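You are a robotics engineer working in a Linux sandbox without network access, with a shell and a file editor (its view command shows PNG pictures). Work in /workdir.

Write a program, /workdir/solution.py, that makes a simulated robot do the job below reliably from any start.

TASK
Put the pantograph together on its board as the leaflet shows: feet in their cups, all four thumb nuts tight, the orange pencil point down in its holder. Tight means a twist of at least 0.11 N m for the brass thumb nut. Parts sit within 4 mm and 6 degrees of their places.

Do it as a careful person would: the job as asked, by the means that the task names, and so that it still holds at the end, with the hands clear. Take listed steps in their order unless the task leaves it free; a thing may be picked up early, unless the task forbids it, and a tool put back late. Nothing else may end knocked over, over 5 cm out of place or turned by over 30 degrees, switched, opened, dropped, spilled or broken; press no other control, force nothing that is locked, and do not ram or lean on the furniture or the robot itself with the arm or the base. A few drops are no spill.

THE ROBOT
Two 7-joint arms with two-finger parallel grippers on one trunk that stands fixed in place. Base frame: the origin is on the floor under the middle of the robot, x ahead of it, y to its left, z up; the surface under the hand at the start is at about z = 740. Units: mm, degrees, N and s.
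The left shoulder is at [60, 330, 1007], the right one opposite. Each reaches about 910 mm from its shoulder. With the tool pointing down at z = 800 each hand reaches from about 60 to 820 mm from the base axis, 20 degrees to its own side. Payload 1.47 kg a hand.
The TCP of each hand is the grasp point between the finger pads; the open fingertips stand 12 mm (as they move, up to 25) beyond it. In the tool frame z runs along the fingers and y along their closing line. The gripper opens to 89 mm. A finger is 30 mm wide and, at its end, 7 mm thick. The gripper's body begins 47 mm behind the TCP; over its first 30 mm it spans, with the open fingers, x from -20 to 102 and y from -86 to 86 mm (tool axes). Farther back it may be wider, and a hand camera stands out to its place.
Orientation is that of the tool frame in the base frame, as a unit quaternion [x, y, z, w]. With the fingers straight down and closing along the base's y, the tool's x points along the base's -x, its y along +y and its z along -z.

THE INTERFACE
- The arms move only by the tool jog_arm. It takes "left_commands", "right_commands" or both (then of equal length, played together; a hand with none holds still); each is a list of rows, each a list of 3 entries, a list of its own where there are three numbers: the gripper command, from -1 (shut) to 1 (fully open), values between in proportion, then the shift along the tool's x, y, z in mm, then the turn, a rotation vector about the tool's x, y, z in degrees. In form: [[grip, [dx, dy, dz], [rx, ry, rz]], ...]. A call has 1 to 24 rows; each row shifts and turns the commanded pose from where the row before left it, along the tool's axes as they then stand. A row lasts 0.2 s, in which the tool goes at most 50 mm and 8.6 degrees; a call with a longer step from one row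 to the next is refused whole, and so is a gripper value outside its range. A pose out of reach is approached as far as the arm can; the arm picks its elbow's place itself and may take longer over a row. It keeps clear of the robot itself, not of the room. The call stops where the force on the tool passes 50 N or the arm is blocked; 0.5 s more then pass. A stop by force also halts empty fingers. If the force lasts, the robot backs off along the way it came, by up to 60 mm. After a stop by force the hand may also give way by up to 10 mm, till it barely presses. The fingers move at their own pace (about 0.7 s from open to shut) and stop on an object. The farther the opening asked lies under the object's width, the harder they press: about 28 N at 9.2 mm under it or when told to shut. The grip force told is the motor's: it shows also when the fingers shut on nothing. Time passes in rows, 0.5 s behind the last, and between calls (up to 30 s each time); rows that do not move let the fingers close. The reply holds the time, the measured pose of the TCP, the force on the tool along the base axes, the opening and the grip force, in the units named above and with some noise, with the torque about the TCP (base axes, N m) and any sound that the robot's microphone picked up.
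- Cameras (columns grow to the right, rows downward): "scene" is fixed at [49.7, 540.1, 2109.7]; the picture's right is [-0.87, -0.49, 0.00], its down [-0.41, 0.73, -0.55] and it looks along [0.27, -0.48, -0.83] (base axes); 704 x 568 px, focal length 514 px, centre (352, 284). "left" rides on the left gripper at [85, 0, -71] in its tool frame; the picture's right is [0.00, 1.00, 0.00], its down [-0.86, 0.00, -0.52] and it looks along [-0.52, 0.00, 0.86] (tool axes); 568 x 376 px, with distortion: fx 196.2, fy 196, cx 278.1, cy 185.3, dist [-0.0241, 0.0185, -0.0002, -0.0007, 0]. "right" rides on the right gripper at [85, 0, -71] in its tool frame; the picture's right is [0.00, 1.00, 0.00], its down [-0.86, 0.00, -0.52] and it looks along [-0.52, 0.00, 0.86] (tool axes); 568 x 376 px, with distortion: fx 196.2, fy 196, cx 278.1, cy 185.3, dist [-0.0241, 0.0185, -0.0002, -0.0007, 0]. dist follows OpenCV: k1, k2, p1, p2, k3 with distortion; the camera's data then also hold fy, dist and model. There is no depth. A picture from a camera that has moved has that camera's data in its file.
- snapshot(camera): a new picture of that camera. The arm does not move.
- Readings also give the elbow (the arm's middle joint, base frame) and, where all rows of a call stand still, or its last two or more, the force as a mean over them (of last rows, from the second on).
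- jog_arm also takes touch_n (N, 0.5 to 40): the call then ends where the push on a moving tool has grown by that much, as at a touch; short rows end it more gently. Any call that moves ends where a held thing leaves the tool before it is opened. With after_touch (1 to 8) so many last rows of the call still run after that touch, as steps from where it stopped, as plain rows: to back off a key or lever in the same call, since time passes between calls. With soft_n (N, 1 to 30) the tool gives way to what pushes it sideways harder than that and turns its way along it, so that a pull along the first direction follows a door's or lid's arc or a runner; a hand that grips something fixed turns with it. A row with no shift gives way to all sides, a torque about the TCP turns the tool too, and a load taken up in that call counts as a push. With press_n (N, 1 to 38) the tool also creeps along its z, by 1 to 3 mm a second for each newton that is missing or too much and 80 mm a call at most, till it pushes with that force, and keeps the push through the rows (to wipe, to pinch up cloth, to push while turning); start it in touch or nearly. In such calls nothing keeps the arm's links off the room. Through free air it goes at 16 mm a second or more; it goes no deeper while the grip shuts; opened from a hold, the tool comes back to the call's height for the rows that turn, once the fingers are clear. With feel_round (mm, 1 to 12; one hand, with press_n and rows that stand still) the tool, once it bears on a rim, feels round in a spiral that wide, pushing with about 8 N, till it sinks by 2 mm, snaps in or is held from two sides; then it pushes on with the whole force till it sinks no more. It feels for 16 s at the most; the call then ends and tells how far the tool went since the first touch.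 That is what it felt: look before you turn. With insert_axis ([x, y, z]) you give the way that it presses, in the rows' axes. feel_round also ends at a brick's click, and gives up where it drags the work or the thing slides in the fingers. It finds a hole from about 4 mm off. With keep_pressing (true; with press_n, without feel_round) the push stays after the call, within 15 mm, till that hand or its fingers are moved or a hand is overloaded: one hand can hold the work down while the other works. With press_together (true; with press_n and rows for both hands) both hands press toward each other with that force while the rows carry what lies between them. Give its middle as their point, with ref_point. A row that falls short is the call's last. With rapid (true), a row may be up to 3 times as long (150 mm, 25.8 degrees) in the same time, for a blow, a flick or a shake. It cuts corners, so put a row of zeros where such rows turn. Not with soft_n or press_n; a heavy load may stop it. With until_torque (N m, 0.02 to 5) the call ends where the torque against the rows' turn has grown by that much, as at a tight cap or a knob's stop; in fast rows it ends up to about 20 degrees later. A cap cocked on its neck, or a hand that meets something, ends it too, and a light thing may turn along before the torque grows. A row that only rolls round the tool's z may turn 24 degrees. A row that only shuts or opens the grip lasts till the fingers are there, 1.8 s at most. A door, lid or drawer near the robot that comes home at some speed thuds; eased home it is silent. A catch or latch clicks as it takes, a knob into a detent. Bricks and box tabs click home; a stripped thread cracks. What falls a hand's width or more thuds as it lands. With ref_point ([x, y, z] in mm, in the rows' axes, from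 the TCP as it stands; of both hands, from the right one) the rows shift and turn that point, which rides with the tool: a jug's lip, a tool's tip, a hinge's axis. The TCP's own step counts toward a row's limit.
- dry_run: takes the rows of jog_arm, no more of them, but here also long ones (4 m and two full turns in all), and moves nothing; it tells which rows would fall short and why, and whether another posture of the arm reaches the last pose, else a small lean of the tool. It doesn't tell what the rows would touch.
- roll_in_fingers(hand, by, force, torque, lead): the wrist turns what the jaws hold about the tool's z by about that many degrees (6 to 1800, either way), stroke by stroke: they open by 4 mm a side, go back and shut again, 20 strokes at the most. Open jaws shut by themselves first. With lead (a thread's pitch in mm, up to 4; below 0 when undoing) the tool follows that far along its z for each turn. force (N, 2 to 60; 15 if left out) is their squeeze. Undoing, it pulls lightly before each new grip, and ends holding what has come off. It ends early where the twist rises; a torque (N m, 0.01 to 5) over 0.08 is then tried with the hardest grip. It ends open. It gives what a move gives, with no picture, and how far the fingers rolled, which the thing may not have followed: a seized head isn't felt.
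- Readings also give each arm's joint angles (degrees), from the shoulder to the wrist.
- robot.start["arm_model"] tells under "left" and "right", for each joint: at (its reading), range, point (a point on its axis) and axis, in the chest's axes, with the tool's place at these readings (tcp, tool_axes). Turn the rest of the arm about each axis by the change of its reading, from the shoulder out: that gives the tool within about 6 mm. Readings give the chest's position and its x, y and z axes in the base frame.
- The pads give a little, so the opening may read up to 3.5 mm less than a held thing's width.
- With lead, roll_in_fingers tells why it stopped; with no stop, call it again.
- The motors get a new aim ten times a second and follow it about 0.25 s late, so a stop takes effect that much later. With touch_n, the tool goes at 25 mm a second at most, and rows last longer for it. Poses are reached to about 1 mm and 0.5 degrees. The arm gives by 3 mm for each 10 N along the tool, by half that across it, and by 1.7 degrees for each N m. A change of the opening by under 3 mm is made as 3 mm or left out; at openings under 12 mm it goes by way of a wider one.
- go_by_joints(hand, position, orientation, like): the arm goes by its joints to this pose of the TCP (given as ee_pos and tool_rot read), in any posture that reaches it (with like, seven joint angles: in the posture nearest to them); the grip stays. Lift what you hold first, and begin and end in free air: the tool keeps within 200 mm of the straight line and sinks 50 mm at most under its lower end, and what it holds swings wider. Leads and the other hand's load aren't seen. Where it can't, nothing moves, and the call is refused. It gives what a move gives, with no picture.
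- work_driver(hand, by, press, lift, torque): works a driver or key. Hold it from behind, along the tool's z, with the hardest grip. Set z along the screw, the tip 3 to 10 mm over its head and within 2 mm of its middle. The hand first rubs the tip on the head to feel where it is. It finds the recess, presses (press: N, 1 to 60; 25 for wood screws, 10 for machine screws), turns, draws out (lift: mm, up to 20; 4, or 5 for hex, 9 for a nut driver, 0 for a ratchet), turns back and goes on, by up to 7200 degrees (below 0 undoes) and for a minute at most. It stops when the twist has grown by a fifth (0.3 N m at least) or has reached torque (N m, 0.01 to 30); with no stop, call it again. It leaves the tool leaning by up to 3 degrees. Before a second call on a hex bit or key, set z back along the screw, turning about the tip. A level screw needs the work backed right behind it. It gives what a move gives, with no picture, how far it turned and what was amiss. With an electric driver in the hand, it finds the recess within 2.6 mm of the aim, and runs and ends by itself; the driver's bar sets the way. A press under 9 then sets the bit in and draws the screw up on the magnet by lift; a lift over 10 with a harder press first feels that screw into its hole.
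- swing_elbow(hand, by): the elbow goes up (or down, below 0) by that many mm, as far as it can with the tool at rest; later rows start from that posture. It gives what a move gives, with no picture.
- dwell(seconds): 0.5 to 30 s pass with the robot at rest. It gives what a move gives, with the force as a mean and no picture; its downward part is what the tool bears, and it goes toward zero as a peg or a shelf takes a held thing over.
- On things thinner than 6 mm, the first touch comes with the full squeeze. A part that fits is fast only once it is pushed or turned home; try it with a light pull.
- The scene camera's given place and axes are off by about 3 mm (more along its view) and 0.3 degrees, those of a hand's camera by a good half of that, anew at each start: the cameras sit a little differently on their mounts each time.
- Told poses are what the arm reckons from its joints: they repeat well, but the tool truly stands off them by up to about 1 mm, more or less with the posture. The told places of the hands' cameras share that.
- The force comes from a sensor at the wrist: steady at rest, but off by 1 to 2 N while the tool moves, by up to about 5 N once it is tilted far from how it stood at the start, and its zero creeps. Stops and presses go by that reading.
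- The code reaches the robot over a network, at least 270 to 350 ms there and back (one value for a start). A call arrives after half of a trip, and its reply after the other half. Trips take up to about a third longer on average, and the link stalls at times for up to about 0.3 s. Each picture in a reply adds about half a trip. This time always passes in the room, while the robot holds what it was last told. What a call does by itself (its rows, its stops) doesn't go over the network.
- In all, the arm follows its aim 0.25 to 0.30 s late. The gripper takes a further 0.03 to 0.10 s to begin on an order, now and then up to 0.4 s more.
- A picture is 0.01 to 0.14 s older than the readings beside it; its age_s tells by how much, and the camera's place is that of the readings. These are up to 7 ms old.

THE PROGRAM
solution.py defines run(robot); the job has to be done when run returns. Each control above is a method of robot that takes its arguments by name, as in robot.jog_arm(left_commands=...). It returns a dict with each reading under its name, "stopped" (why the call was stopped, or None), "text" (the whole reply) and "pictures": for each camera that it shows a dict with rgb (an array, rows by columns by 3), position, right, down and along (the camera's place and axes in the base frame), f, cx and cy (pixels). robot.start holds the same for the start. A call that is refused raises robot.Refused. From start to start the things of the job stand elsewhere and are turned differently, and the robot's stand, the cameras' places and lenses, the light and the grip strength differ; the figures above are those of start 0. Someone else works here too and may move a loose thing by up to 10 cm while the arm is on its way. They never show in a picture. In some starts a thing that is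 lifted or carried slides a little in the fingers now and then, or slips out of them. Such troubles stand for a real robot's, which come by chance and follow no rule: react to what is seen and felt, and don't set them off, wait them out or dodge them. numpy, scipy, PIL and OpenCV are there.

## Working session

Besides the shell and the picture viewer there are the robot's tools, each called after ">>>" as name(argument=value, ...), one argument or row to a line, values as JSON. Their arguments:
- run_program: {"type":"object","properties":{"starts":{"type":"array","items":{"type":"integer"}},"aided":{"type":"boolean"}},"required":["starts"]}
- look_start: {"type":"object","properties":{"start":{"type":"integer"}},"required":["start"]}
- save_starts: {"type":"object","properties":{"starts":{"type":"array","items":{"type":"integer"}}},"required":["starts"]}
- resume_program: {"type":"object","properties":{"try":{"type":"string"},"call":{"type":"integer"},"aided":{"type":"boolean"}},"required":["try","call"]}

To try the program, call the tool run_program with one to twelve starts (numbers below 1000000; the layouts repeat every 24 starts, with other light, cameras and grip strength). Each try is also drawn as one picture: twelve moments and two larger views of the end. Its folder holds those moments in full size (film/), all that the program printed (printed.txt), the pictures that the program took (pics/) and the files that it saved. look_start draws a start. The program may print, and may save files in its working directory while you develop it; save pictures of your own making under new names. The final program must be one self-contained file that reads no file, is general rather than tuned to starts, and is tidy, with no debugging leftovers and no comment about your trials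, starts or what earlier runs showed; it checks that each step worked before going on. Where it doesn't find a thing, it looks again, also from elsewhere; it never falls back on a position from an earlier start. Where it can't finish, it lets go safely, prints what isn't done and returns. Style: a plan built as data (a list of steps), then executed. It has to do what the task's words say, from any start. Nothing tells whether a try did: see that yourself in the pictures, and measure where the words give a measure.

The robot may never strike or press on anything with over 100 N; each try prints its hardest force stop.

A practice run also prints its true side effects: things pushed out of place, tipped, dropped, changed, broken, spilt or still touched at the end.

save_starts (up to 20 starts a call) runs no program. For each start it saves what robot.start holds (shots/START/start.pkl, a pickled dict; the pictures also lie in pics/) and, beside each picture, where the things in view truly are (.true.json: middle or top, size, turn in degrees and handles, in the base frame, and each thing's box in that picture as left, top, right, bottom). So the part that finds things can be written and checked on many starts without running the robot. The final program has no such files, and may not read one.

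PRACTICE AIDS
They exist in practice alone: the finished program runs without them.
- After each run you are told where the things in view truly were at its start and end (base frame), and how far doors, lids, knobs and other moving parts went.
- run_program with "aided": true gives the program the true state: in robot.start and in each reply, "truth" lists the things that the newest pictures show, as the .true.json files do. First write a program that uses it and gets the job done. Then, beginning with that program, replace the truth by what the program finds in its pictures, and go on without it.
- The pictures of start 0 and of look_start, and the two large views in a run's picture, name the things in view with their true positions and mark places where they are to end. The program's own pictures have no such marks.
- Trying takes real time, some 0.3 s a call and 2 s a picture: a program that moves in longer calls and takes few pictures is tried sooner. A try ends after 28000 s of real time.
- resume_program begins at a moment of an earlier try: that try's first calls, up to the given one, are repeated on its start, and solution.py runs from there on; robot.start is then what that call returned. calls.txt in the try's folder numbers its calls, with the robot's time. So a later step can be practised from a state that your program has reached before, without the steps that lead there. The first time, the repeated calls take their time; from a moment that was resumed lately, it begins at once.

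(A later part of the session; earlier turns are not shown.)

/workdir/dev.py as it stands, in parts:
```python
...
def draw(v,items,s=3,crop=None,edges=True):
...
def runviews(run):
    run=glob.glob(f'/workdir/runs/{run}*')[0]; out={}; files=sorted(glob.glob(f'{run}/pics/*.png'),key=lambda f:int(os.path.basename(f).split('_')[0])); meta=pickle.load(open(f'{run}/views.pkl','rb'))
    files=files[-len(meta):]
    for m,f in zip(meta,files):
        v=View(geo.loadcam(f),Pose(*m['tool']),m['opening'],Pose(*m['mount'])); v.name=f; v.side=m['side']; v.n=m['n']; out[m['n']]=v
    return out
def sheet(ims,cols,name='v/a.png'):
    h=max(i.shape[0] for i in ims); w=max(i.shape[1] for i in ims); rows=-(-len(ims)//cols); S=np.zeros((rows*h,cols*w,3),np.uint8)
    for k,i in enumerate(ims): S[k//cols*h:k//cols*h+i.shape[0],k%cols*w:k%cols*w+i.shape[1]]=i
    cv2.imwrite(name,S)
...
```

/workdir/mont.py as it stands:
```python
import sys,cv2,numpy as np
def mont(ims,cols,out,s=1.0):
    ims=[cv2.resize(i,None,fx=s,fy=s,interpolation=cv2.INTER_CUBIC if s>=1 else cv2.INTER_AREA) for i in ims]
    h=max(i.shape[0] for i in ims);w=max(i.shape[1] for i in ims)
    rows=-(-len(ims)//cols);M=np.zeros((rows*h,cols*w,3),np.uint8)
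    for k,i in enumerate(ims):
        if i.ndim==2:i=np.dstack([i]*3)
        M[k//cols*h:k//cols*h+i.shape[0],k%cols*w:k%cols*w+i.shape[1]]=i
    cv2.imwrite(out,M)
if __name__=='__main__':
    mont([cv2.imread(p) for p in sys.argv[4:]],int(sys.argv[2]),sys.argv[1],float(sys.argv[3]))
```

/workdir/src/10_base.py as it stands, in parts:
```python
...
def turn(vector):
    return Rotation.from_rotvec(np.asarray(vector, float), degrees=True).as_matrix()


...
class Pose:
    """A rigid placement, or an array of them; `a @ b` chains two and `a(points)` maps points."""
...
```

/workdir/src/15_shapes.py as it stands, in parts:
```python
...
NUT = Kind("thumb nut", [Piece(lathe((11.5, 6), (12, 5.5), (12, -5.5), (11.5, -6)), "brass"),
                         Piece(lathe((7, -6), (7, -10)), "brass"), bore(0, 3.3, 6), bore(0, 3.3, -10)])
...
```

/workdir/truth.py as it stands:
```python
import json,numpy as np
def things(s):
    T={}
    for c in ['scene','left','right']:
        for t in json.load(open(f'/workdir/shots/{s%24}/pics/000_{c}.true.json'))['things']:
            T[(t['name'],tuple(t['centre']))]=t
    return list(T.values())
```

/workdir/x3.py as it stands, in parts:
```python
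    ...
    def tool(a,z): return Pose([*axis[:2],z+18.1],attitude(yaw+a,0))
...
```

View /workdir/v/a.png

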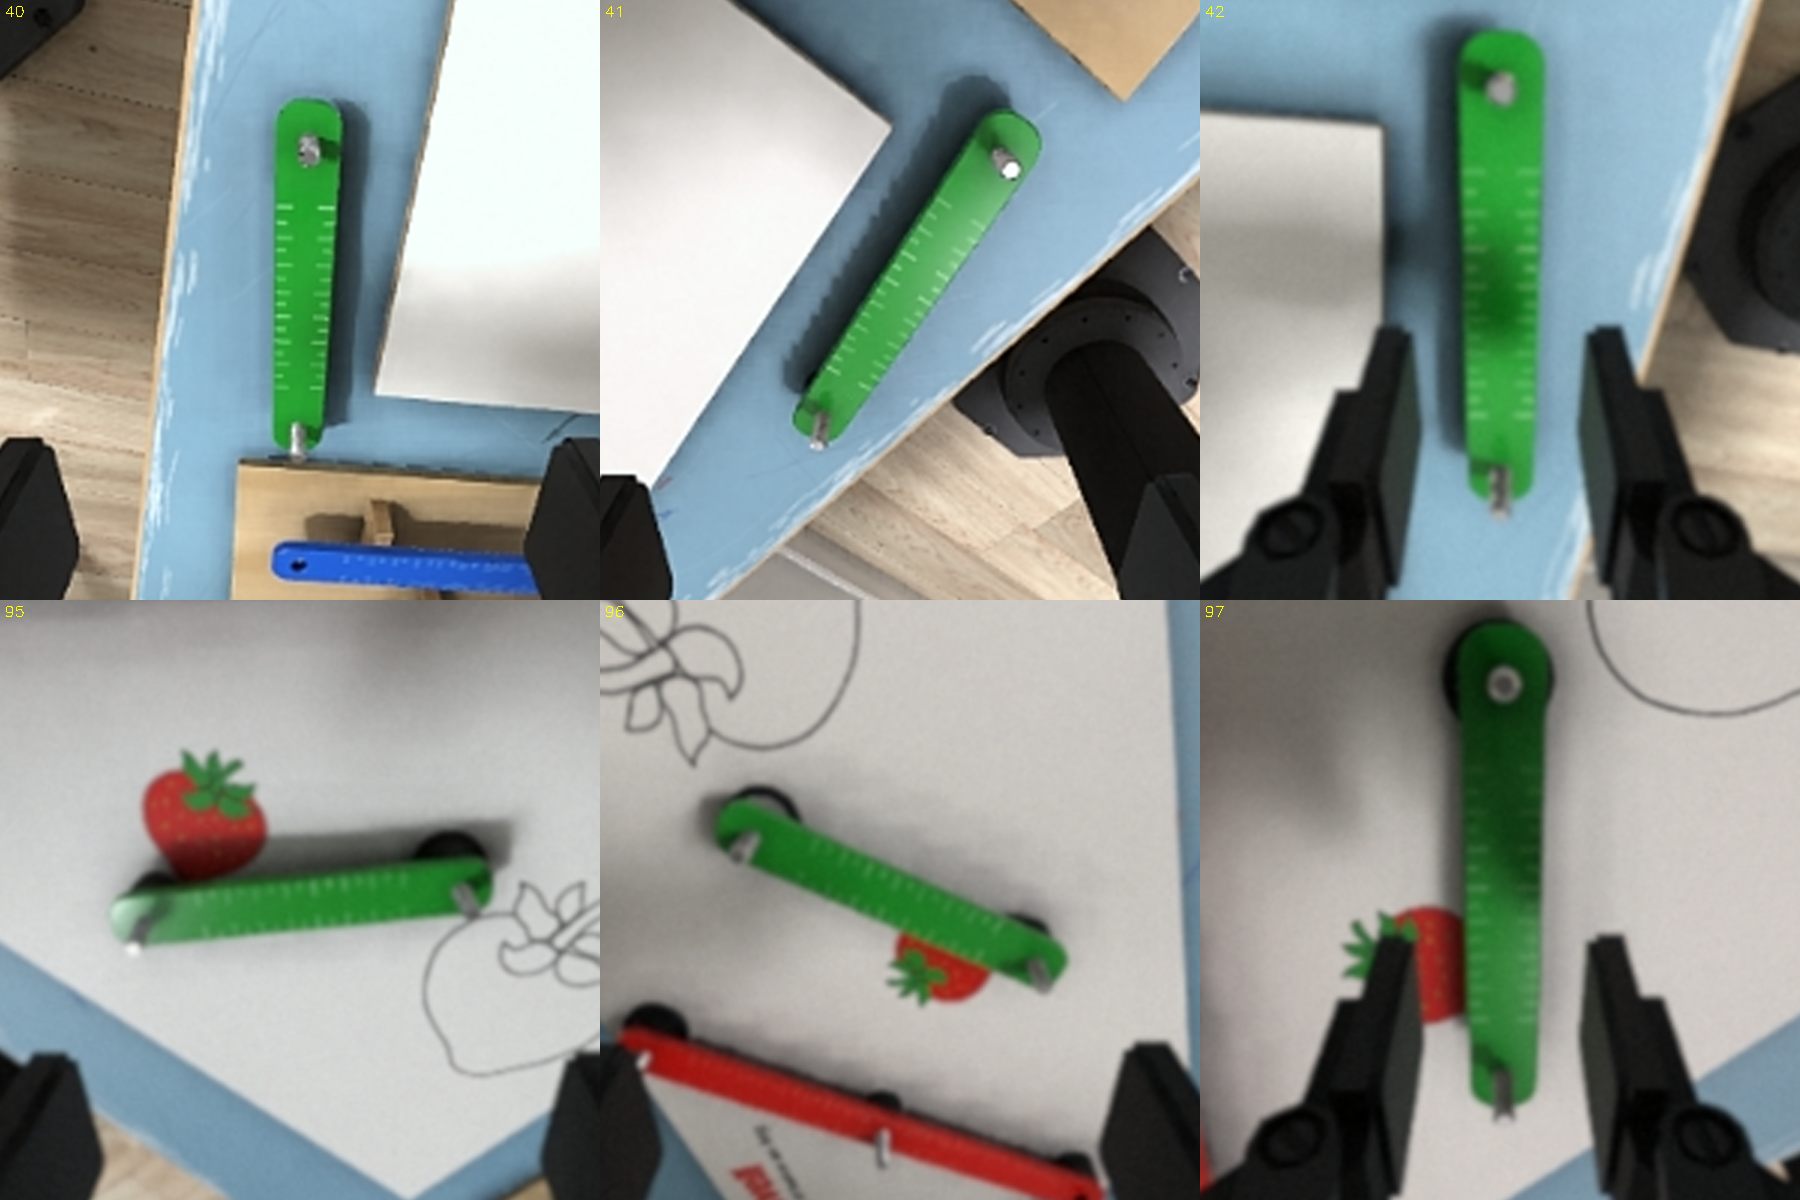

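View /workdir/runs/026_start19/film.png

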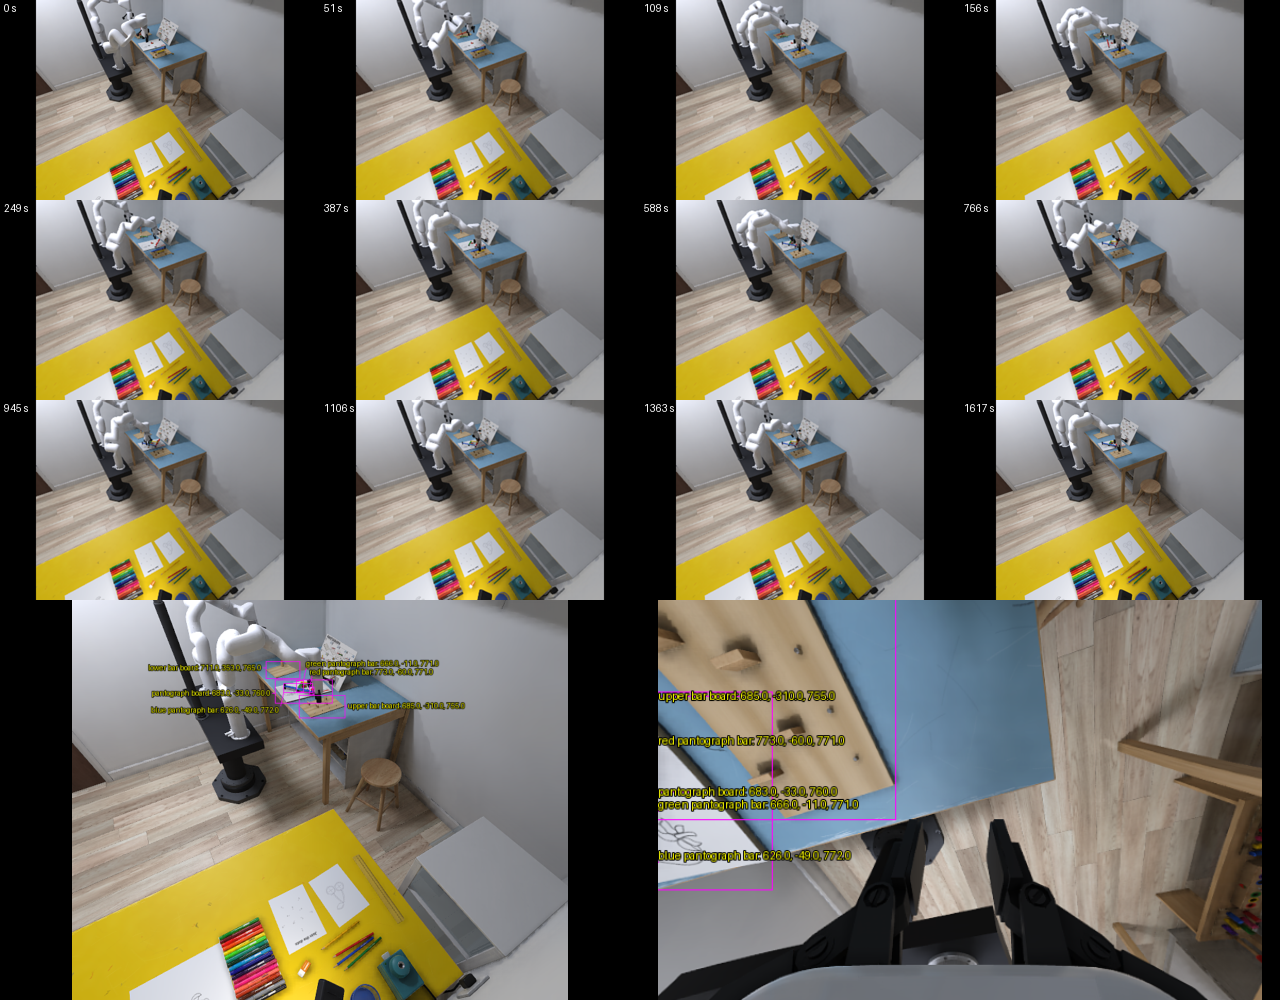

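```bash
cd /workdir && for s in 18 21 4 13 0 8 19; do echo "== $s"; grep -E "\] (insert|nut_on_stud|RETRY|shift|pick thumb)|in_hand (left|right) thumb.*\(\. \.\)" runs/026_start$s/log.txt | sed -E 's/^\[[0-9]+s (c[0-9]+) p([0-9]+)\]/\1 p\2/' | awk '/pick/{p=$0;next} /in_hand/{print "  " $2, $4, $(NF-4),$(NF-3),$(NF-2),$(NF-1),$NF; next} /insert/{n++; if(n<=2) print "     " $0; next} /shift/{n=0; next} {print "     " $0}' | grep -v "bar.*[12][0-9]\.[0-9]*\]$" | cut -c1-130; done 2>&1 | head -120
```

```text
== 18
  p65 right <[-0.7 0. 18.9] y-0.2 t172.5>
     c308 p65 insert [0. 0. 0.] 4.51 [-0.27 -0.13  4.51] [0.  0.  0.7]
     c317 p65 insert [1.2 0.  0. ] 5.41 [ 1.73 -0.03  5.41] [ 0.7 -0.2  0.7]
  p87 left <[-0.5 0.5 18.9] y0.0 t174.5>
     c521 p87 insert [0. 0. 0.] 4.23 [0.38 0.51 4.23] [-1.   0.4 -0.2]
     c530 p87 insert [1.2 0.  0. ] 4.03 [0.58 0.61 4.03] [-1.5  0.2 -0.1]
  p103 right <[-0.6 0.2 18.1] y0.2 t175.7>
     c699 p103 insert [0. 0. 0.] -0.79 [-0.02  0.1  -0.79] [ 0.8 -1.5  0.4]
  p131 left <[-4.7 0.7 19.3] y0.0 t169.5>
     c933 p131 insert [0. 0. 0.] -0.33 [ 0.29  0.51 -0.33] [-1.5  1.   0.1]
     c1085 p144 RETRY set the pencil in its holder the pencil is not in the fingers
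     c1130 p152 insert [0. 0. 0.] 3.74 [1.2  0.01 3.74] [-0.2  0.6  0.1]
== 21
  p72 right <[-0.4 0.3 18.7] y-0.1 t179.6>
     c356 p72 insert [0. 0. 0.] -0.72 [-0.12 -0.31 -0.72] [-1.1  1.1  0. ]
     c473 p81 nut_on_stud red bar 0.00 0.57 [-0.03  0.3  18.7 ]
  p88 right <[-12.4 -0.1 21.1] y0.1 t159.9>
     c515 p88 insert [0. 0. 0.] 2.08 [ 0.4  -0.04  2.08] [-0.5  0.8 -0.7]
     c536 p94 RETRY set a nut on the red bar's end stud the pictures do not show it done
     c557 p100 RETRY set a nut on the red bar's end stud no hand can get a useful grip on the thumb nut
     c569 p103 RETRY set a nut on the red bar's end stud no hand can get a useful grip on the thumb nut
     c581 p106 RETRY set a nut on the red bar's end stud no hand can get a useful grip on the thumb nut
     c593 p109 RETRY set a nut on the red bar's end stud no hand can get a useful grip on the thumb nut
     c605 p112 RETRY set a nut on the red bar's end stud no hand can get a useful grip on the thumb nut
     c608 p112 RETRY set a nut on the red bar's end stud the right hand did not get to [ 740. -467.  814.]: None
== 4
     c179 p41 RETRY set the blue bar in its place no hand can get a useful grip on the blue bar
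  p72 left <[-2.9 1.1 19.7] y0.0 t172.5>
     c350 p72 insert [0. 0. 0.] 3.75 [ 0.58 -0.4   3.75] [ 0.3 -0.3  0.5]
     c359 p72 insert [1.2 0.  0. ] 3.65 [1.28 0.4  3.65] [ 0.6 -0.4  0.3]
     c432 p72 RETRY set a nut on the red bar's middle stud the nut does not go onto its stud
     c446 p75 RETRY set a nut on the red bar's middle stud the thumb nut is not to be found
  p82 right <[-11.5 0.6 21.9] y0.1 t150.4>
     c494 p82 insert [0. 0. 0.] -2.64 [-0.17  0.23 -2.64] [ 0.6 -0.1 -0.1]
     c616 p94 RETRY set a nut on the red bar's end stud the thumb nut is not to be found
  p101 right 9.7 0.4 20.9] y-0.0 t132.2>
     c660 p101 insert [0. 0. 0.] 4.11 [-0.13 -0.16  4.11] [ 0.3 -0.3  0.8]
     c670 p101 insert [1.2 0.  0. ] -0.09 [ 0.97  0.24 -0.09] [ 1.3 -0.1  0. ]
  p117 right 3.4 0.8 18.2] y0.2 t178.7>
     c1243 p117 insert [0. 0. 0.] -0.74 [ 0.09  0.15 -0.74] [0.1 0.1 3.2]
  p141 left <[-10. 0.4 21.4] y0.1 t140.7>
     c1426 p141 insert [0. 0. 0.] -1.20 [-0.21 -0.04 -1.2 ] [ 0.1 -2.   1. ]
     c1610 p156 insert [0. 0. 0.] 0.37 [0.09 0.26 0.37] [-0.6 -1.7  0.2]
== 13
  p59 right <[-8.2 0.2 19.3] y0.0 t154.9>
     c288 p59 insert [0. 0. 0.] -1.04 [-0.22  0.69 -1.04] [ 0.1  1.5 -0.1]
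  p87 right <[-11.8 0.3 18.9] y-0.1 t150.9>
     c818 p87 insert [0. 0. 0.] -1.57 [ 0.31  0.2  -1.57] [-0.7 -0.1  1.7]
  p103 right <[-0.7 0. 18.9] y-0.4 t179.8>
     c1054 p103 insert [0. 0. 0.] 4.62 [ 0.07 -0.13  4.62] [-1.3 -0.5  0. ]
     c1063 p103 insert [1.2 0.  0. ] 4.02 [0.87 0.57 4.02] [-2.   0.2  0. ]
  p119 right <[-3.2 0.4 20.6] y-0.2 t171.9>
     c1223 p119 insert [0. 0. 0.] 2.96 [0.36 0.31 2.96] [-0.8 -0.2  0.3]
     c1232 p119 insert [1.2 0.  0. ] 2.96 [ 1.06 -0.19  2.96] [-0.5 -0.1  0.2]
     c1305 p119 RETRY set a nut on the green bar's foot stud the nut does not go onto its stud
     c1328 p125 RETRY set a nut on the green bar's foot stud no hand can get a useful grip on the thumb nut
     c1340 p128 RETRY set a nut on the green bar's foot stud no hand can get a useful grip on the thumb nut
     c1352 p131 RETRY set a nut on the green bar's foot stud no hand can get a useful grip on the thumb nut
     c1364 p134 RETRY set a nut on the green bar's foot stud no hand can get a useful grip on the thumb nut
     c1376 p137 RETRY set a nut on the green bar's foot stud no hand can get a useful grip on the thumb nut
     c1388 p140 RETRY set a nut on the green bar's foot stud no hand can get a useful grip on the thumb nut
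== 0
  p72 left <[-7.8 1.3 22.6] y0.3 t168.4>
     c378 p72 insert [0. 0. 0.] 1.33 [-0.1   0.21  1.33] [0.  0.6 0.1]
     c390 p75 nut_on_stud red bar 0.00 0.33 [-0.21  0.87 11.9 ]
     c399 p78 nut_on_stud red bar 0.00 0.47 [-1.43  0.06  4.21]
     c399 p78 RETRY set a nut on the red bar's middle stud the pictures do not show it done
  p100 left <[-4.3 1.5 17.4] y0.1 t172.1>
     c524 p100 insert [0. 0. 0.] 0.40 [0.39 0.36 0.4 ] [0.2 1.  0.3]
  p116 left <[-8.8 1.2 23.4] y0.1 t145.5>
     c705 p116 insert [0. 0. 0.] -2.19 [-0.87  0.75 -2.19] [-1.2  0.1 -0.7]
  p132 right <[-8.4 0.4 18.1] y-0.3 t155.6>
     c970 p132 insert [0. 0. 0.] -0.38 [ 0.64  0.01 -0.38] [ 0.5 -0.3  2.1]
  p148 right <[-12.3 0.2 18.6] y-0.2 t150.6>
     c1133 p148 insert [0. 0. 0.] -0.73 [ 0.53  0.2  -0.73] [ 0.1 -1.2  1.7]
     c1339 p163 insert [0. 0. 0.] -1.57 [-0.03  0.47 -1.57] [-1.2 -0.6  2.1]
== 8
  p71 left <[-11.1 0.7 17.8] y0.1 t150.8>
     c369 p71 insert [0. 0. 0.] -0.05 [-0.14  0.04 -0.05] [-0.3  0.3  0.3]
  p87 left <[-9.2 0.5 21.7] y0.2 t140.1>
     c529 p87 insert [0. 0. 0.] -2.12 [-0.28  0.03 -2.12] [-0.3  0.5 -1.2]
  p109 left <[-0.3 0.4 18.7] y-0.0 t179.9>
     c793 p109 insert [0. 0. 0.] 5.09 [ 0.4  -0.09  5.09] [-1.2  1.2 -0.1]
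     c802 p109 insert [1.2 0.  0. ] 6.19 [ 2.   -0.09  6.19] [-0.8  0.6  0.5]
  p125 right <[-7.5 0.5 18.4] y0.2 t154.6>
     c964 p125 insert [0. 0. 0.] -0.68 [-0.09 -0.26 -0.68] [0.8 0.3 0.5]
     c1161 p140 insert [0. 0. 0.] 1.25 [ 0.68 -0.46  1.25] [-0.3  2.   0.8]
== 19
     c156 p34 RETRY set the green bar in its place the left hand did not get to [639.   2. 817.]: stopped in row 8 (left hand): th
  p75 right 0.1 17. ] y-0.0 t155.2>
     c376 p75 insert [0. 0. 0.] 2.32 [ 0.49 -0.02  2.32] [ 1.5  0.5 -0.8]
     c385 p75 insert [1.2 0.  0. ] 2.32 [1.19 0.08 2.32] [ 0.9  1.  -0.8]
     c460 p75 RETRY set a nut on the red bar's middle stud the nut does not go onto its stud
     c473 p78 RETRY set a nut on the red bar's middle stud the thumb nut is not to be found
  p91 right <[-8.2 0.2 17.7] y-0.3 t156.1>
     c557 p91 insert [0. 0. 0.] 6.23 [ 0.23 -0.38  6.23] [ 1.4  1.3 -0.2]
     c566 p91 insert [1.2 0.  0. ] 6.23 [ 1.33 -0.38  6.23] [-2.3 -1.3 -1.3]
     c638 p91 RETRY set a nut on the red bar's middle stud the nut does not go onto its stud
     c661 p97 RETRY set a nut on the red bar's middle stud the thumb nut is not to be found
  p104 right <[-11.8 -0. 17.3] y0.3 t151.2>
     c705 p104 insert [0. 0. 0.] 13.24 [ 1.25  0.14 13.24] [ 0.3  1.2 -0.4]
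     c713 p104 insert [1.2 0.  0. ] 12.64 [ 2.25 -0.16 12.64] [ 0.5  1.  -0.4]
     c779 p104 RETRY set a nut on the red bar's middle stud the nut does not go onto its stud
     c802 p110 RETRY set a nut on the red bar's middle stud the thumb nut is not to be found
  p117 right 6.5 -0. 23.5] y0.5 t132.2>
     c843 p117 insert [0. 0. 0.] 5.04 [-1.43 -1.75  5.04] [ 1.6  1.4 -0.9]
     c852 p117 insert [1.2 0.  0. ] 8.94 [1.07 0.35 8.94] [ 0.8  2.1 -1.3]
     c923 p117 RETRY set a nut on the red bar's middle stud the nut does not go onto its stud
```

```bash
cd /workdir && p(){ echo "== $1"; sed -E 's/^\[[0-9]+s c([0-9]+) p([0-9]+)\]/\1 p\2/' runs/026_start$1/log.txt | awk -v a=$2 -v b=$3 '$1>=a && $1<=b' | grep -E " (insert|nut_on_stud|shift|inspect|pick thumb|fit in_hand)" | cut -c1-150; }; p 18 285 341; p 18 500 551; p 13 1035 1086; p 13 1205 1305; p 8 775 823; p 4 330 432
```

```text
== 18
293 p63   fit in_hand thumb nut (63) s 0.74 <[-0.2  0.  18.2] y-0.2 t174.2> d [-0.66 -0.03  0.31] [0.   0.72 0.  ]
293 p63 pick thumb nut right 1034 <[ 745.8 -320.3  777. ] y0.0 t175.0> (. . .) -> <[-0.2  0.  18.2] y-0.2 t174.2>
299 p65   fit in_hand thumb nut (64 65) s 0.64 <[-0.7  0.  18.9] y-0.2 t172.5> d [-0.42 -0.01 -0.75] [-0.    1.74 -0.  ]
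299 p65 shift [ 0.17 -0.16 -0.34]
308 p65 insert [0. 0. 0.] 4.51 [-0.27 -0.13  4.51] [0.  0.  0.7]
317 p65 insert [1.2 0.  0. ] 5.41 [ 1.73 -0.03  5.41] [ 0.7 -0.2  0.7]
325 p65 insert [-1.2  0.   0. ] -0.69 [-1.27  0.57 -0.69] [-0.2 -1.   2.5]
341 p68 inspect [ 0.03  0.24 -0.34] -0.03
341 p68 nut_on_stud red bar 0.00 0.63 [-0.11  0.26 24.76]
== 18
506 p85   fit in_hand thumb nut (85) s 0.70 <[ 0.1  0.3 18.7] y0.0 t175.0> d [-0.21 -0.27  0.02] [-0.   -0.06 -0.  ]
506 p85 pick thumb nut left 1034 <[614.6 -79.4 768. ] y-75.0 t175.0> (. . .) -> <[ 0.1  0.3 18.7] y0.0 t175.0>
512 p87   fit in_hand thumb nut (86 87) s 0.78 <[-0.5  0.5 18.9] y0.0 t174.5> d [-0.54 -0.22 -0.23] [ 0.    0.53 -0.  ]
512 p87 shift [ 0.52  0.16 -0.34]
521 p87 insert [0. 0. 0.] 4.23 [0.38 0.51 4.23] [-1.   0.4 -0.2]
530 p87 insert [1.2 0.  0. ] 4.03 [0.58 0.61 4.03] [-1.5  0.2 -0.1]
539 p87 insert [-1.2  0.   0. ] -0.67 [-1.12  0.71 -0.67] [-0.8 -0.2  0.3]
551 p90 inspect [ 0.2  -0.08 -0.34] -0.14
551 p90 nut_on_stud red bar 110.00 0.70 [-0.43 -0.33 24.99]
== 13
1039 p101   fit in_hand thumb nut (101) s 0.85 <[-0.6  0.3 18. ] y-0.4 t179.5> d [-0.3  -0.33 -0.2 ] [-0.    0.18  0.  ]
1039 p101 pick thumb nut right 1006 <[ 600.2 -394.3  777.1] y60.0 t180.0> (. . .) -> <[-0.6  0.3 18. ] y-0.4 t179.5>
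1045 p103   fit in_hand thumb nut (102 103) s 0.79 <[-0.7  0.  18.9] y-0.4 t179.8> d [-0.08  0.3  -0.89] [ 0.   -0.33  0.  ]
1045 p103 shift [-0.3   1.03  0.  ]
1054 p103 insert [0. 0. 0.] 4.62 [ 0.07 -0.13  4.62] [-1.3 -0.5  0. ]
1063 p103 insert [1.2 0.  0. ] 4.02 [0.87 0.57 4.02] [-2.   0.2  0. ]
1071 p103 insert [-1.2  0.   0. ] -1.38 [-0.73  1.17 -1.38] [-0.6  0.7  0.5]
1086 p106 inspect [-0.11  0.76  0.  ] 0.14
1086 p106 nut_on_stud green bar -55.00 0.62 [-0.26  1.1  25.08]
== 13
1208 p117   fit in_hand thumb nut (117) s 0.83 <[-0.   0.  18.1] y-0.2 t175.8> d [-0.15 -0.04 -0.17] [-0.  -0.8  0. ]
1208 p117 pick thumb nut right 1034 <[ 606.5 -443.9  777. ] y-75.0 t175.0> (. . .) -> <[-0.   0.  18.1] y-0.2 t175.8>
1214 p119   fit in_hand thumb nut (118 119) s 0.57 <[-0.2  0.3 18.1] y-0.2 t175.6> d [-0.13 -0.3   0.02] [ 0.    0.25 -0.  ]
1214 p119 shift [-0.33  1.41  0.  ]
1223 p119 insert [0. 0. 0.] 2.96 [0.36 0.31 2.96] [-0.8 -0.2  0.3]
1232 p119 insert [1.2 0.  0. ] 2.96 [ 1.06 -0.19  2.96] [-0.5 -0.1  0.2]
1241 p119 insert [-1.2  0.   0. ] 2.56 [-1.04  0.41  2.56] [-1.3 -0.4 -0.4]
1250 p119 insert [0.  1.2 0. ] 2.96 [0.06 1.41 2.96] [-0.6  0.2  0.4]
1259 p119 insert [-0.  -1.2  0. ] 3.26 [ 0.76 -0.99  3.26] [-0.6  0.   0.4]
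1268 p119 insert [1.27 1.27 0.  ] 3.16 [2.06 1.61 3.16] [-0.7  0.3  0.3]
1277 p119 insert [-1.27 -1.27  0.  ] 2.26 [-1.44 -1.09  2.26] [-0.9  0.   0. ]
1286 p119 insert [-1.27  1.27  0.  ] 2.36 [-1.74  1.31  2.36] [-1.2 -0.8  0.2]
1295 p119 insert [ 1.27 -1.27  0.  ] 2.96 [ 1.56 -1.09  2.96] [-0.9  0.   0.7]
1304 p119 insert [0. 0. 0.] 3.16 [-0.14 -0.19  3.16] [-0.8  0.   0.6]
== 8
778 p107   fit in_hand thumb nut (107) s 0.73 <[ 0.2  0.2 18.5] y-0.0 t179.7> d [-0.15 -0.23  0.33] [-0.   -0.33 -0.  ]
778 p107 pick thumb nut left 1006 <[537.6   5.  768.1] y-75.0 t180.0> (. . .) -> <[ 0.2  0.2 18.5] y-0.0 t179.7>
784 p109   fit in_hand thumb nut (108 109) s 0.74 <[-0.3  0.4 18.7] y-0.0 t179.9> d [-0.43 -0.13 -0.2 ] [0.   0.25 0.  ]
784 p109 shift [ 0.21 -0.55 -0.4 ]
793 p109 insert [0. 0. 0.] 5.09 [ 0.4  -0.09  5.09] [-1.2  1.2 -0.1]
802 p109 insert [1.2 0.  0. ] 6.19 [ 2.   -0.09  6.19] [-0.8  0.6  0.5]
811 p109 insert [-1.2  0.   0. ] 0.09 [-0.7   0.41  0.09] [0.2 1.3 2.7]
823 p112 inspect [ 0.23 -0.94 -0.4 ] -0.01
823 p112 nut_on_stud green bar -55.00 0.62 [-0.66 -0.04 24.44]
== 4
335 p70   fit in_hand thumb nut (70) s 0.61 <[ 0.4  0.6 17.8] y0.0 t175.4> d [-0.18 -0.63 -0.36] [ 0.  -0.5 -0. ]
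335 p70 pick thumb nut left 1034 <[611.4  82.5 780. ] y-75.0 t175.0> (. . .) -> <[-2.6  1.5 20.6] y0.0 t172.1>
341 p72   fit in_hand thumb nut (71 72) s 0.78 <[-2.9  1.1 19.7] y0.0 t172.5> d [-0.41  0.45  0.82] [ 0.   -0.41  0.  ]
341 p72 shift [-2.08 -0.11  0.  ]
350 p72 insert [0. 0. 0.] 3.75 [ 0.58 -0.4   3.75] [ 0.3 -0.3  0.5]
359 p72 insert [1.2 0.  0. ] 3.65 [1.28 0.4  3.65] [ 0.6 -0.4  0.3]
368 p72 insert [-1.2  0.   0. ] 2.55 [-1.82  0.6   2.55] [-0.1  0.1  0.1]
377 p72 insert [0.  1.2 0. ] 3.65 [0.08 1.3  3.65] [-0.1  0.   0.3]
386 p72 insert [-0.  -1.2  0. ] 3.65 [-0.32 -1.    3.65] [ 0.4 -0.1  0.2]
395 p72 insert [1.27 1.27 0.  ] 3.85 [0.98 0.7  3.85] [ 0.5 -0.2  0.5]
404 p72 insert [-1.27 -1.27  0.  ] 3.25 [-1.12 -0.7   3.25] [ 0.5 -0.1 -0.3]
413 p72 insert [-1.27  1.27  0.  ] 3.45 [-0.02  1.3   3.45] [0.  0.1 0.3]
422 p72 insert [ 1.27 -1.27  0.  ] 3.65 [ 1.18 -1.3   3.65] [ 0.7 -0.5  0.2]
431 p72 insert [0. 0. 0.] 3.55 [ 0.38 -0.4   3.55] [ 0.6 -0.4  0.3]
```

```bash
cd /workdir && cat > t16.py <<'E'
from dev import *
ims=[]
for s,ns,held in (('19',(73,74,75),([-8.1,0,17.9],155.1)),('13',(117,118,119),([0.15,0,18.1],175)),('4',(70,71,72),([0.5,0,18],175)),('21',(86,87,88),([-11,0,20.6],160))):
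    V=runviews('026_start'+s)
    for n in ns:
        v=V[n]; H=Pose(held[0],turn([0,180-held[1],0])@turn([180,0,0]))
        H=Pose(held[0],min((turn([0,sg*(180-held[1]),0])@turn([180,0,0]) for sg in (1,-1)),key=lambda R:-(v.tool.R@R)[2,2]))
        im=draw(v,[(NUT,v.tool@H)],7,(v.tool(H.p),34),False); cv2.putText(im,f'{s}:{n}',(4,16),0,.6,(0,255,255),1); ims.append(im)
sheet(ims,3)
E
python3 t16.py
```

```text
(no output)
```

View /workdir/v/a.png

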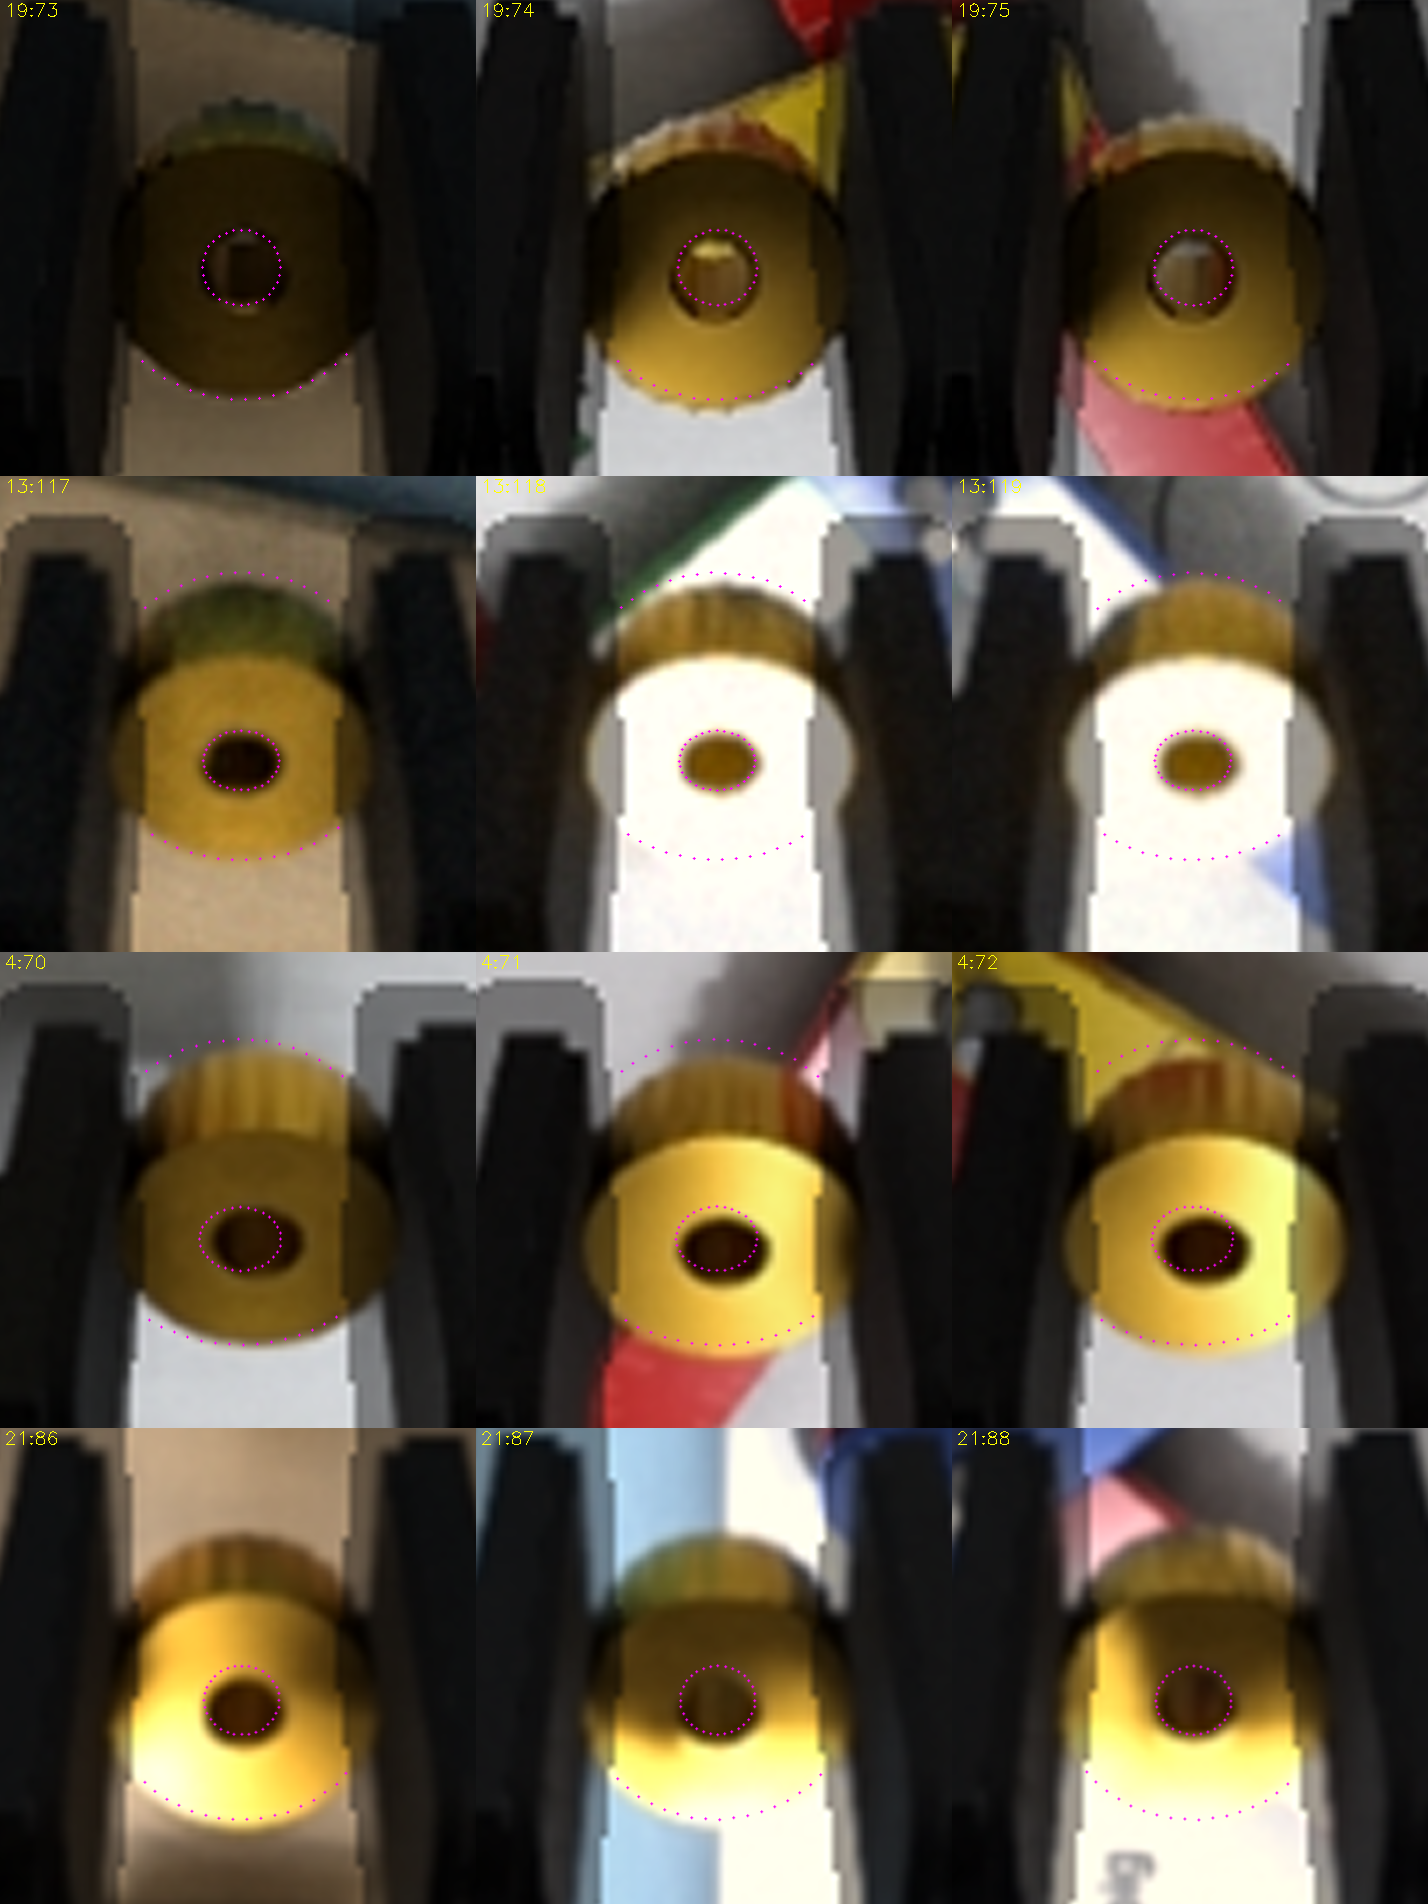

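```bash
cd /workdir && for s in 18 21 4 13 0 8; do echo "== $s"; sed -E 's/^\[[0-9]+s c([0-9]+) p([0-9]+)\]/\1/' runs/026_start$s/log.txt | awk '$2=="stroke"{printf "%s | ", $0; n=0; m=0; t=""} $2=="turn"{n++} $2=="tight"{m++; last=$0} $2=="twist"{if($3==4.0)t=""; t=t" "$4} $2=="inspect" && n>0 {print "strokes",n,"draws",m, "\n      ", last, "|", t, "|", $0; n=0}'; done | cut -c1-200
```

```text
== 18
342 stroke left <[-0.  -0.  18.1] y0.0 t180.0> 96.14 240.00 | strokes 9 draws 1 
       428 tight 0.21 154.98 |  0.14 0.21 | 440 inspect [ 0.19  0.37 -0.34] -0.06
552 stroke left <[-0.  -0.  18.1] y0.0 t180.0> 105.92 240.00 | strokes 10 draws 1 
       644 tight 0.25 -2.23 |  0.08 0.12 0.12 0.07 0.05 0.13 0.18 0.24 | 656 inspect [-0.05 -0.39 -0.34] -0.19
712 stroke left <[-0.  -0.  18.1] y0.0 t180.0> 92.57 240.00 | strokes 10 draws 1 
       800 tight 0.18 -213.76 |  0.20 | 812 inspect [-1.07 -0.28 -0.34] -0.36
946 stroke left <[ 0.   0.  20.6] y-0.0 t165.0> 45.13 128.00 | strokes 17 draws 1 
       1050 tight 0.23 94.87 |  0.14 0.14 0.14 0.04 0.10 0.18 0.25 | 1062 inspect [0.03 0.21 0.  ] 0.02
== 21
370 stroke right <[-0.  -0.  18.1] y0.0 t180.0> 145.02 240.00 | strokes 10 draws 1 
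       461 tight 0.25 26.15 |  0.12 0.15 0.10 0.17 0.20 0.19 0.26 | 473 inspect [-0.2  0.1 -0. ] 0.03
== 4
508 stroke left <[-0.  -0.  18.1] y0.0 t180.0> 100.48 240.00 | strokes 9 draws 1 
       592 tight 0.20 402.88 |  0.16 0.21 | 604 inspect [0.11 0.49 0.  ] 0.11
685 stroke left <[-0.  -0.  23.1] y-0.0 t150.0> 9.20 64.00 | strokes 29 draws 28 
       1189 tight 0.18 205.04 |  0.04 -0.03 0.06 0.03 0.16 0.15 0.17 0.10 | 1201 inspect [-2.29 -0.85  0.  ] -0.27
1256 stroke left <[-0.  -0.  18.1] y0.0 t180.0> 91.89 240.00 | strokes 9 draws 1 
       1344 tight 0.18 174.57 |  0.12 0.18 0.14 0.15 0.10 | 1356 inspect [-1.07  0.86  0.  ] -0.10
1441 stroke right <[ 0.   0.  20.6] y-0.0 t165.0> 87.35 128.00 | strokes 18 draws 2 
       1561 tight 0.21 208.71 |  0.10 0.07 0.04 -0.00 0.12 0.16 0.20 0.21 | 1573 inspect [ 0.68 -1.07  0.  ] -0.18
== 13
301 stroke left <[ 0.   0.  20.6] y-0.0 t165.0> 32.73 112.00 | strokes 27 draws 16 
       686 tight 0.22 -864.66 |  0.08 0.10 0.21 | 698 inspect [-1.55  0.46  0.01] 0.39
832 stroke right <[-0.  -0.  23.1] y-0.0 t150.0> 54.01 64.00 | strokes 35 draws 1 
       999 tight 0.20 -20.91 |  0.09 0.14 0.20 | 1011 inspect [-0.59  1.04  0.  ] -0.10
1087 stroke right <[-0.  -0.  18.1] y0.0 t180.0> 148.35 240.00 | strokes 9 draws 1 
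       1172 tight 0.20 270.60 |  0.12 0.21 | 1184 inspect [0.28 0.96 0.  ] 0.10
== 0
538 stroke left <[ 0.   0.  20.6] y-0.0 t165.0> 44.55 112.00 | strokes 20 draws 1 
       648 tight 0.27 -85.10 |  0.12 0.18 0.29 | 660 inspect [-0.86  1.22 -0.  ] 0.11
719 stroke left <[-4.   0.  23.1] y-0.0 t145.0> 16.47 64.00 | strokes 35 draws 3 
       914 tight 0.21 -50.01 |  0.04 0.15 0.24 | 926 inspect [-1.35 -1.62  0.  ] -0.35
984 stroke left <[-0.  -0.  18.1] y0.0 t180.0> 100.88 240.00 | strokes 10 draws 1 
       1074 tight 0.23 -218.42 |  0.14 0.23 | 1086 inspect [ 0.18 -0.87  0.  ] 0.30
1147 stroke left <[-4.  -0.  20.6] y-0.0 t155.0> 25.50 96.00 | strokes 24 draws 2 
       1287 tight 0.23 21.04 |  0.22 | 1299 inspect [-1.39 -1.78  0.  ] -0.70
== 8
383 stroke left <[-0.  -0.  18.1] y0.0 t180.0> 104.00 240.00 | strokes 10 draws 1 
       471 tight 0.22 -128.72 |  0.11 0.19 0.21 | 483 inspect [-0.16 -0.09 -0.4 ] -0.28
543 stroke left <[-0.  -0.  23.1] y-0.0 t150.0> 12.78 64.00 | strokes 34 draws 1 
       704 tight 0.31 -110.32 |  0.32 | 716 inspect [-0.19 -0.2  -0.4 ] 0.04
824 stroke left <[-0.  -0.  18.1] y0.0 t180.0> 95.34 240.00 | strokes 10 draws 1 
       913 tight 0.22 -200.65 |  0.11 0.15 0.18 0.23 | 925 inspect [ 0.3  -0.21 -0.4 ] -0.06
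977 stroke right <[-4.  -0.  20.6] y-0.0 t155.0> 73.62 96.00 | strokes 23 draws 2 
       1111 tight 0.22 -72.53 |  0.22 | 1123 inspect [ 0.21 -0.91 -0.4 ] 0.12
```

```bash
cd /workdir && p(){ echo "== $1"; sed -E 's/^\[[0-9]+s c([0-9]+) p([0-9]+)\]/\1/' runs/026_start$1/log.txt | awk -v a=$2 -v b=$3 '$1>=a && $1<=b' | grep -E " (turn|late|tight|stroke) " | cut -c1-170 | sed -E 's/ +/ /g' | head -$4; }; p 4 684 1201 42; p 13 300 698 24
```

```text
== 4
685 stroke left <[-0. -0. 23.1] y-0.0 t150.0> 9.20 64.00
710 turn 24.00 [794.08 21.52 788.44] [794.44 21.8 788.23] [-0.02 0.1 -0. ] -0.06 False [ 0. 66. 35. 59. -17. 37. -34.]
711 late [ 1.2 1. -0. ] [-0. -0. 23.09]
724 tight 0.03 1997.04
727 turn 23.50 [793.38 21.55 792.13] [793.86 22.66 791.81] [-0.04 0.23 -0. ] -0.05 False [ 1. 65. 33. 60. -15. 37. -35.]
728 late [1.2 1.1 0. ] [-0. -0. 23.09]
741 tight 0.04 1933.04
744 turn 23.20 [793.67 21.73 790.88] [794.16 22.17 790.76] [-0. 0. -0.] -0.01 False [ 1. 65. 32. 60. -14. 36. -35.]
745 late [ 1. 0.6 -0. ] [-0. -0. 23.09]
758 tight 0.02 1869.04
761 turn 23.20 [793.7 22.12 790.66] [793.7 22.32 790.31] [-0.04 0.23 0. ] -0.05 False [ 2. 65. 31. 60. -12. 37. -36.]
762 late [0.4 1.2 0. ] [-0. -0. 23.09]
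775 tight 0.03 1805.04
778 turn 23.50 [793.97 22.72 790.43] [793.82 22.28 790.47] [ 0.09 -0.52 0. ] -0.06 False [ 3. 64. 29. 60. -11. 36. -35.]
779 late [ 0.5 0.1 -0. ] [-0. -0. 23.09]
792 tight 0.02 1741.04
795 turn 23.50 [794.07 21.67 790.18] [794.04 22.1 790.16] [-0.04 0.26 -0. ] -0.06 False [ 3. 65. 29. 59. -10. 37. -37.]
796 late [ 0.1 0.8 -0. ] [-0. -0. 23.09]
809 tight 0.04 1677.04
812 turn 23.50 [793.97 22.46 790.48] [793.77 22.59 790.17] [ 0.13 -0.84 0.01] -0.03 False [ 10. 59. 17. 68. -10. 27. -14.]
813 late [ 0.1 -0.3 0. ] [-0. -0. 23.09]
826 tight 0.00 1613.04
829 turn 23.20 [793.68 22.55 791.38] [793.43 21.96 790.9 ] [ 0.12 -0.79 0. ] -0.06 False [ 8. 60. 20. 67. -9. 28. -20.]
830 late [-1.1 -0.1 0. ] [-0. -0. 23.09]
843 tight 0.03 1549.04
846 turn 24.00 [794.3 21.89 790.51] [793.97 21.88 790.46] [-0.04 0.23 -0. ] -0.05 False [ 4. 63. 26. 61. -8. 34. -34.]
847 late [ 0. -0.4 0. ] [-0. -0. 23.09]
860 tight 0.01 1485.04
863 turn 24.00 [794.05 22.16 790.88] [793.83 21.6 790.77] [ 0.05 -0.32 -0. ] -0.08 False [ 6. 61. 23. 64. -7. 31. -28.]
864 late [0.3 0.4 0. ] [-0. -0. 23.09]
877 tight 0.03 1421.04
880 turn 23.50 [793.7 21.91 790.81] [794.23 22.08 790.56] [-0.02 0.14 -0. ] -0.08 False [ 4. 64. 27. 59. -7. 37. -38.]
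881 late [ 0.1 0.2 -0. ] [-0. -0. 23.09]
894 tight 0.03 1357.04
897 turn 23.20 [793.87 22. 790.93] [793.64 22.15 790.56] [ 0.05 -0.29 0. ] -0.07 False [ 8. 60. 20. 65. -6. 30. -25.]
898 late [-0.1 0. 0. ] [-0. -0. 23.09]
911 tight 0.05 1293.04
914 turn 24.00 [794.45 21.46 790.18] [794.06 21.76 790.16] [ 0.07 -0.42 -0. ] -0.03 False [24. 57. -1. 69. -6. 25. 12.]
915 late [-0.5 -0.1 -0. ] [-0. -0. 23.09]
928 tight 0.06 1229.04
931 turn 23.20 [793.46 22.06 791.08] [794.19 21.54 790.78] [ 0.01 -0.05 0. ] -0.05 False [ 8. 60. 20. 65. -6. 30. -25.]
932 late [0.1 0. 0. ] [-0. -0. 23.09]
== 13
301 stroke left <[ 0. 0. 20.6] y-0.0 t165.0> 32.73 112.00
324 turn 23.10 [722.35 45.83 787.82] [721.58 44.93 787.92] [-1.34 2.07 0.01] 0.05 True [ 5. 58. 26. 63. -10. 55. -56.]
325 late [0.7 1.1 0. ] [ 0. 0. 20.59]
328 turn 23.50 [720.88 44.65 787.84] [721.21 46. 788.22] [-0.18 0.28 -0. ] 0.06 True [ 5. 58. 25. 63. -10. 55. -57.]
329 late [-1. 3.6 0. ] [-0.01 0.34 20.58]
332 turn 24.00 [721.47 44.99 788.44] [721.52 46.03 788.73] [-0.15 0.24 -0. ] 0.08 True [ 5. 58. 25. 63. -9. 55. -57.]
333 late [-0.1 2.9 0. ] [ 0.38 0.03 20.69]
336 turn 23.50 [722.45 46.25 789.43] [721.82 45.51 789.15] [-0.4 0.62 -0. ] 0.06 True [ 5. 58. 25. 63. -9. 55. -57.]
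337 late [ 0.2 -0.8 0. ] [ 0.74 -0.12 20.79]
340 turn 23.50 [722.12 45.48 789.03] [721.99 45.96 789.22] [ 0.1 -0.16 0. ] 0.06 True [ 5. 58. 25. 63. -9. 55. -57.]
341 late [-1.8 0.4 -0. ] [ 0.59 0.05 20.74]
344 turn 24.00 [722.12 45.61 789.51] [722.49 46.17 789.21] [-0.73 1.14 0. ] 0.05 True [ 5. 57. 24. 63. -9. 54. -57.]
345 late [-0.7 -0.4 0. ] [ 0.55 -0.25 20.73]
348 turn 24.00 [722.1 45.27 790.41] [721.73 46.03 789.92] [-0.49 0.77 -0. ] 0.07 True [ 5. 57. 24. 63. -9. 55. -57.]
349 late [0. 0.3 0. ] [ 0.35 -0.16 20.68]
352 turn 23.10 [721.64 45.33 791.11] [721.57 45.83 790.53] [-0.27 0.42 -0. ] 0.04 True [ 5. 57. 24. 64. -8. 54. -57.]
353 late [-0.4 0.1 -0. ] [ 0.31 -0.06 20.67]
356 turn 23.50 [722.35 47.6 785.44] [722.12 47.93 785.54] [ 1.58 -2.48 0. ] -0.02 False [ 33. 53. -11. 70. -3. 48. 51.]
357 late [-0.3 0.6 0. ] [ 0.26 -0.06 20.66]
370 tight 0.02 1151.34
373 turn 23.10 [721.46 46.87 786.33] [721.59 46.53 786.14] [-0.3 0.46 -0. ] 0.02 False [24. 48. 0. 77. -5. 40. 17.]
374 late [-0.5 0.1 -0. ] [ 0.26 -0.06 20.66]
395 tight 0.04 1039.34
398 turn 23.50 [721.63 47.28 785.8 ] [722.01 47.39 786.01] [ 0.05 -0.07 -0. ] 0.00 False [ 33. 53. -11. 69. -3. 48. 50.]
```

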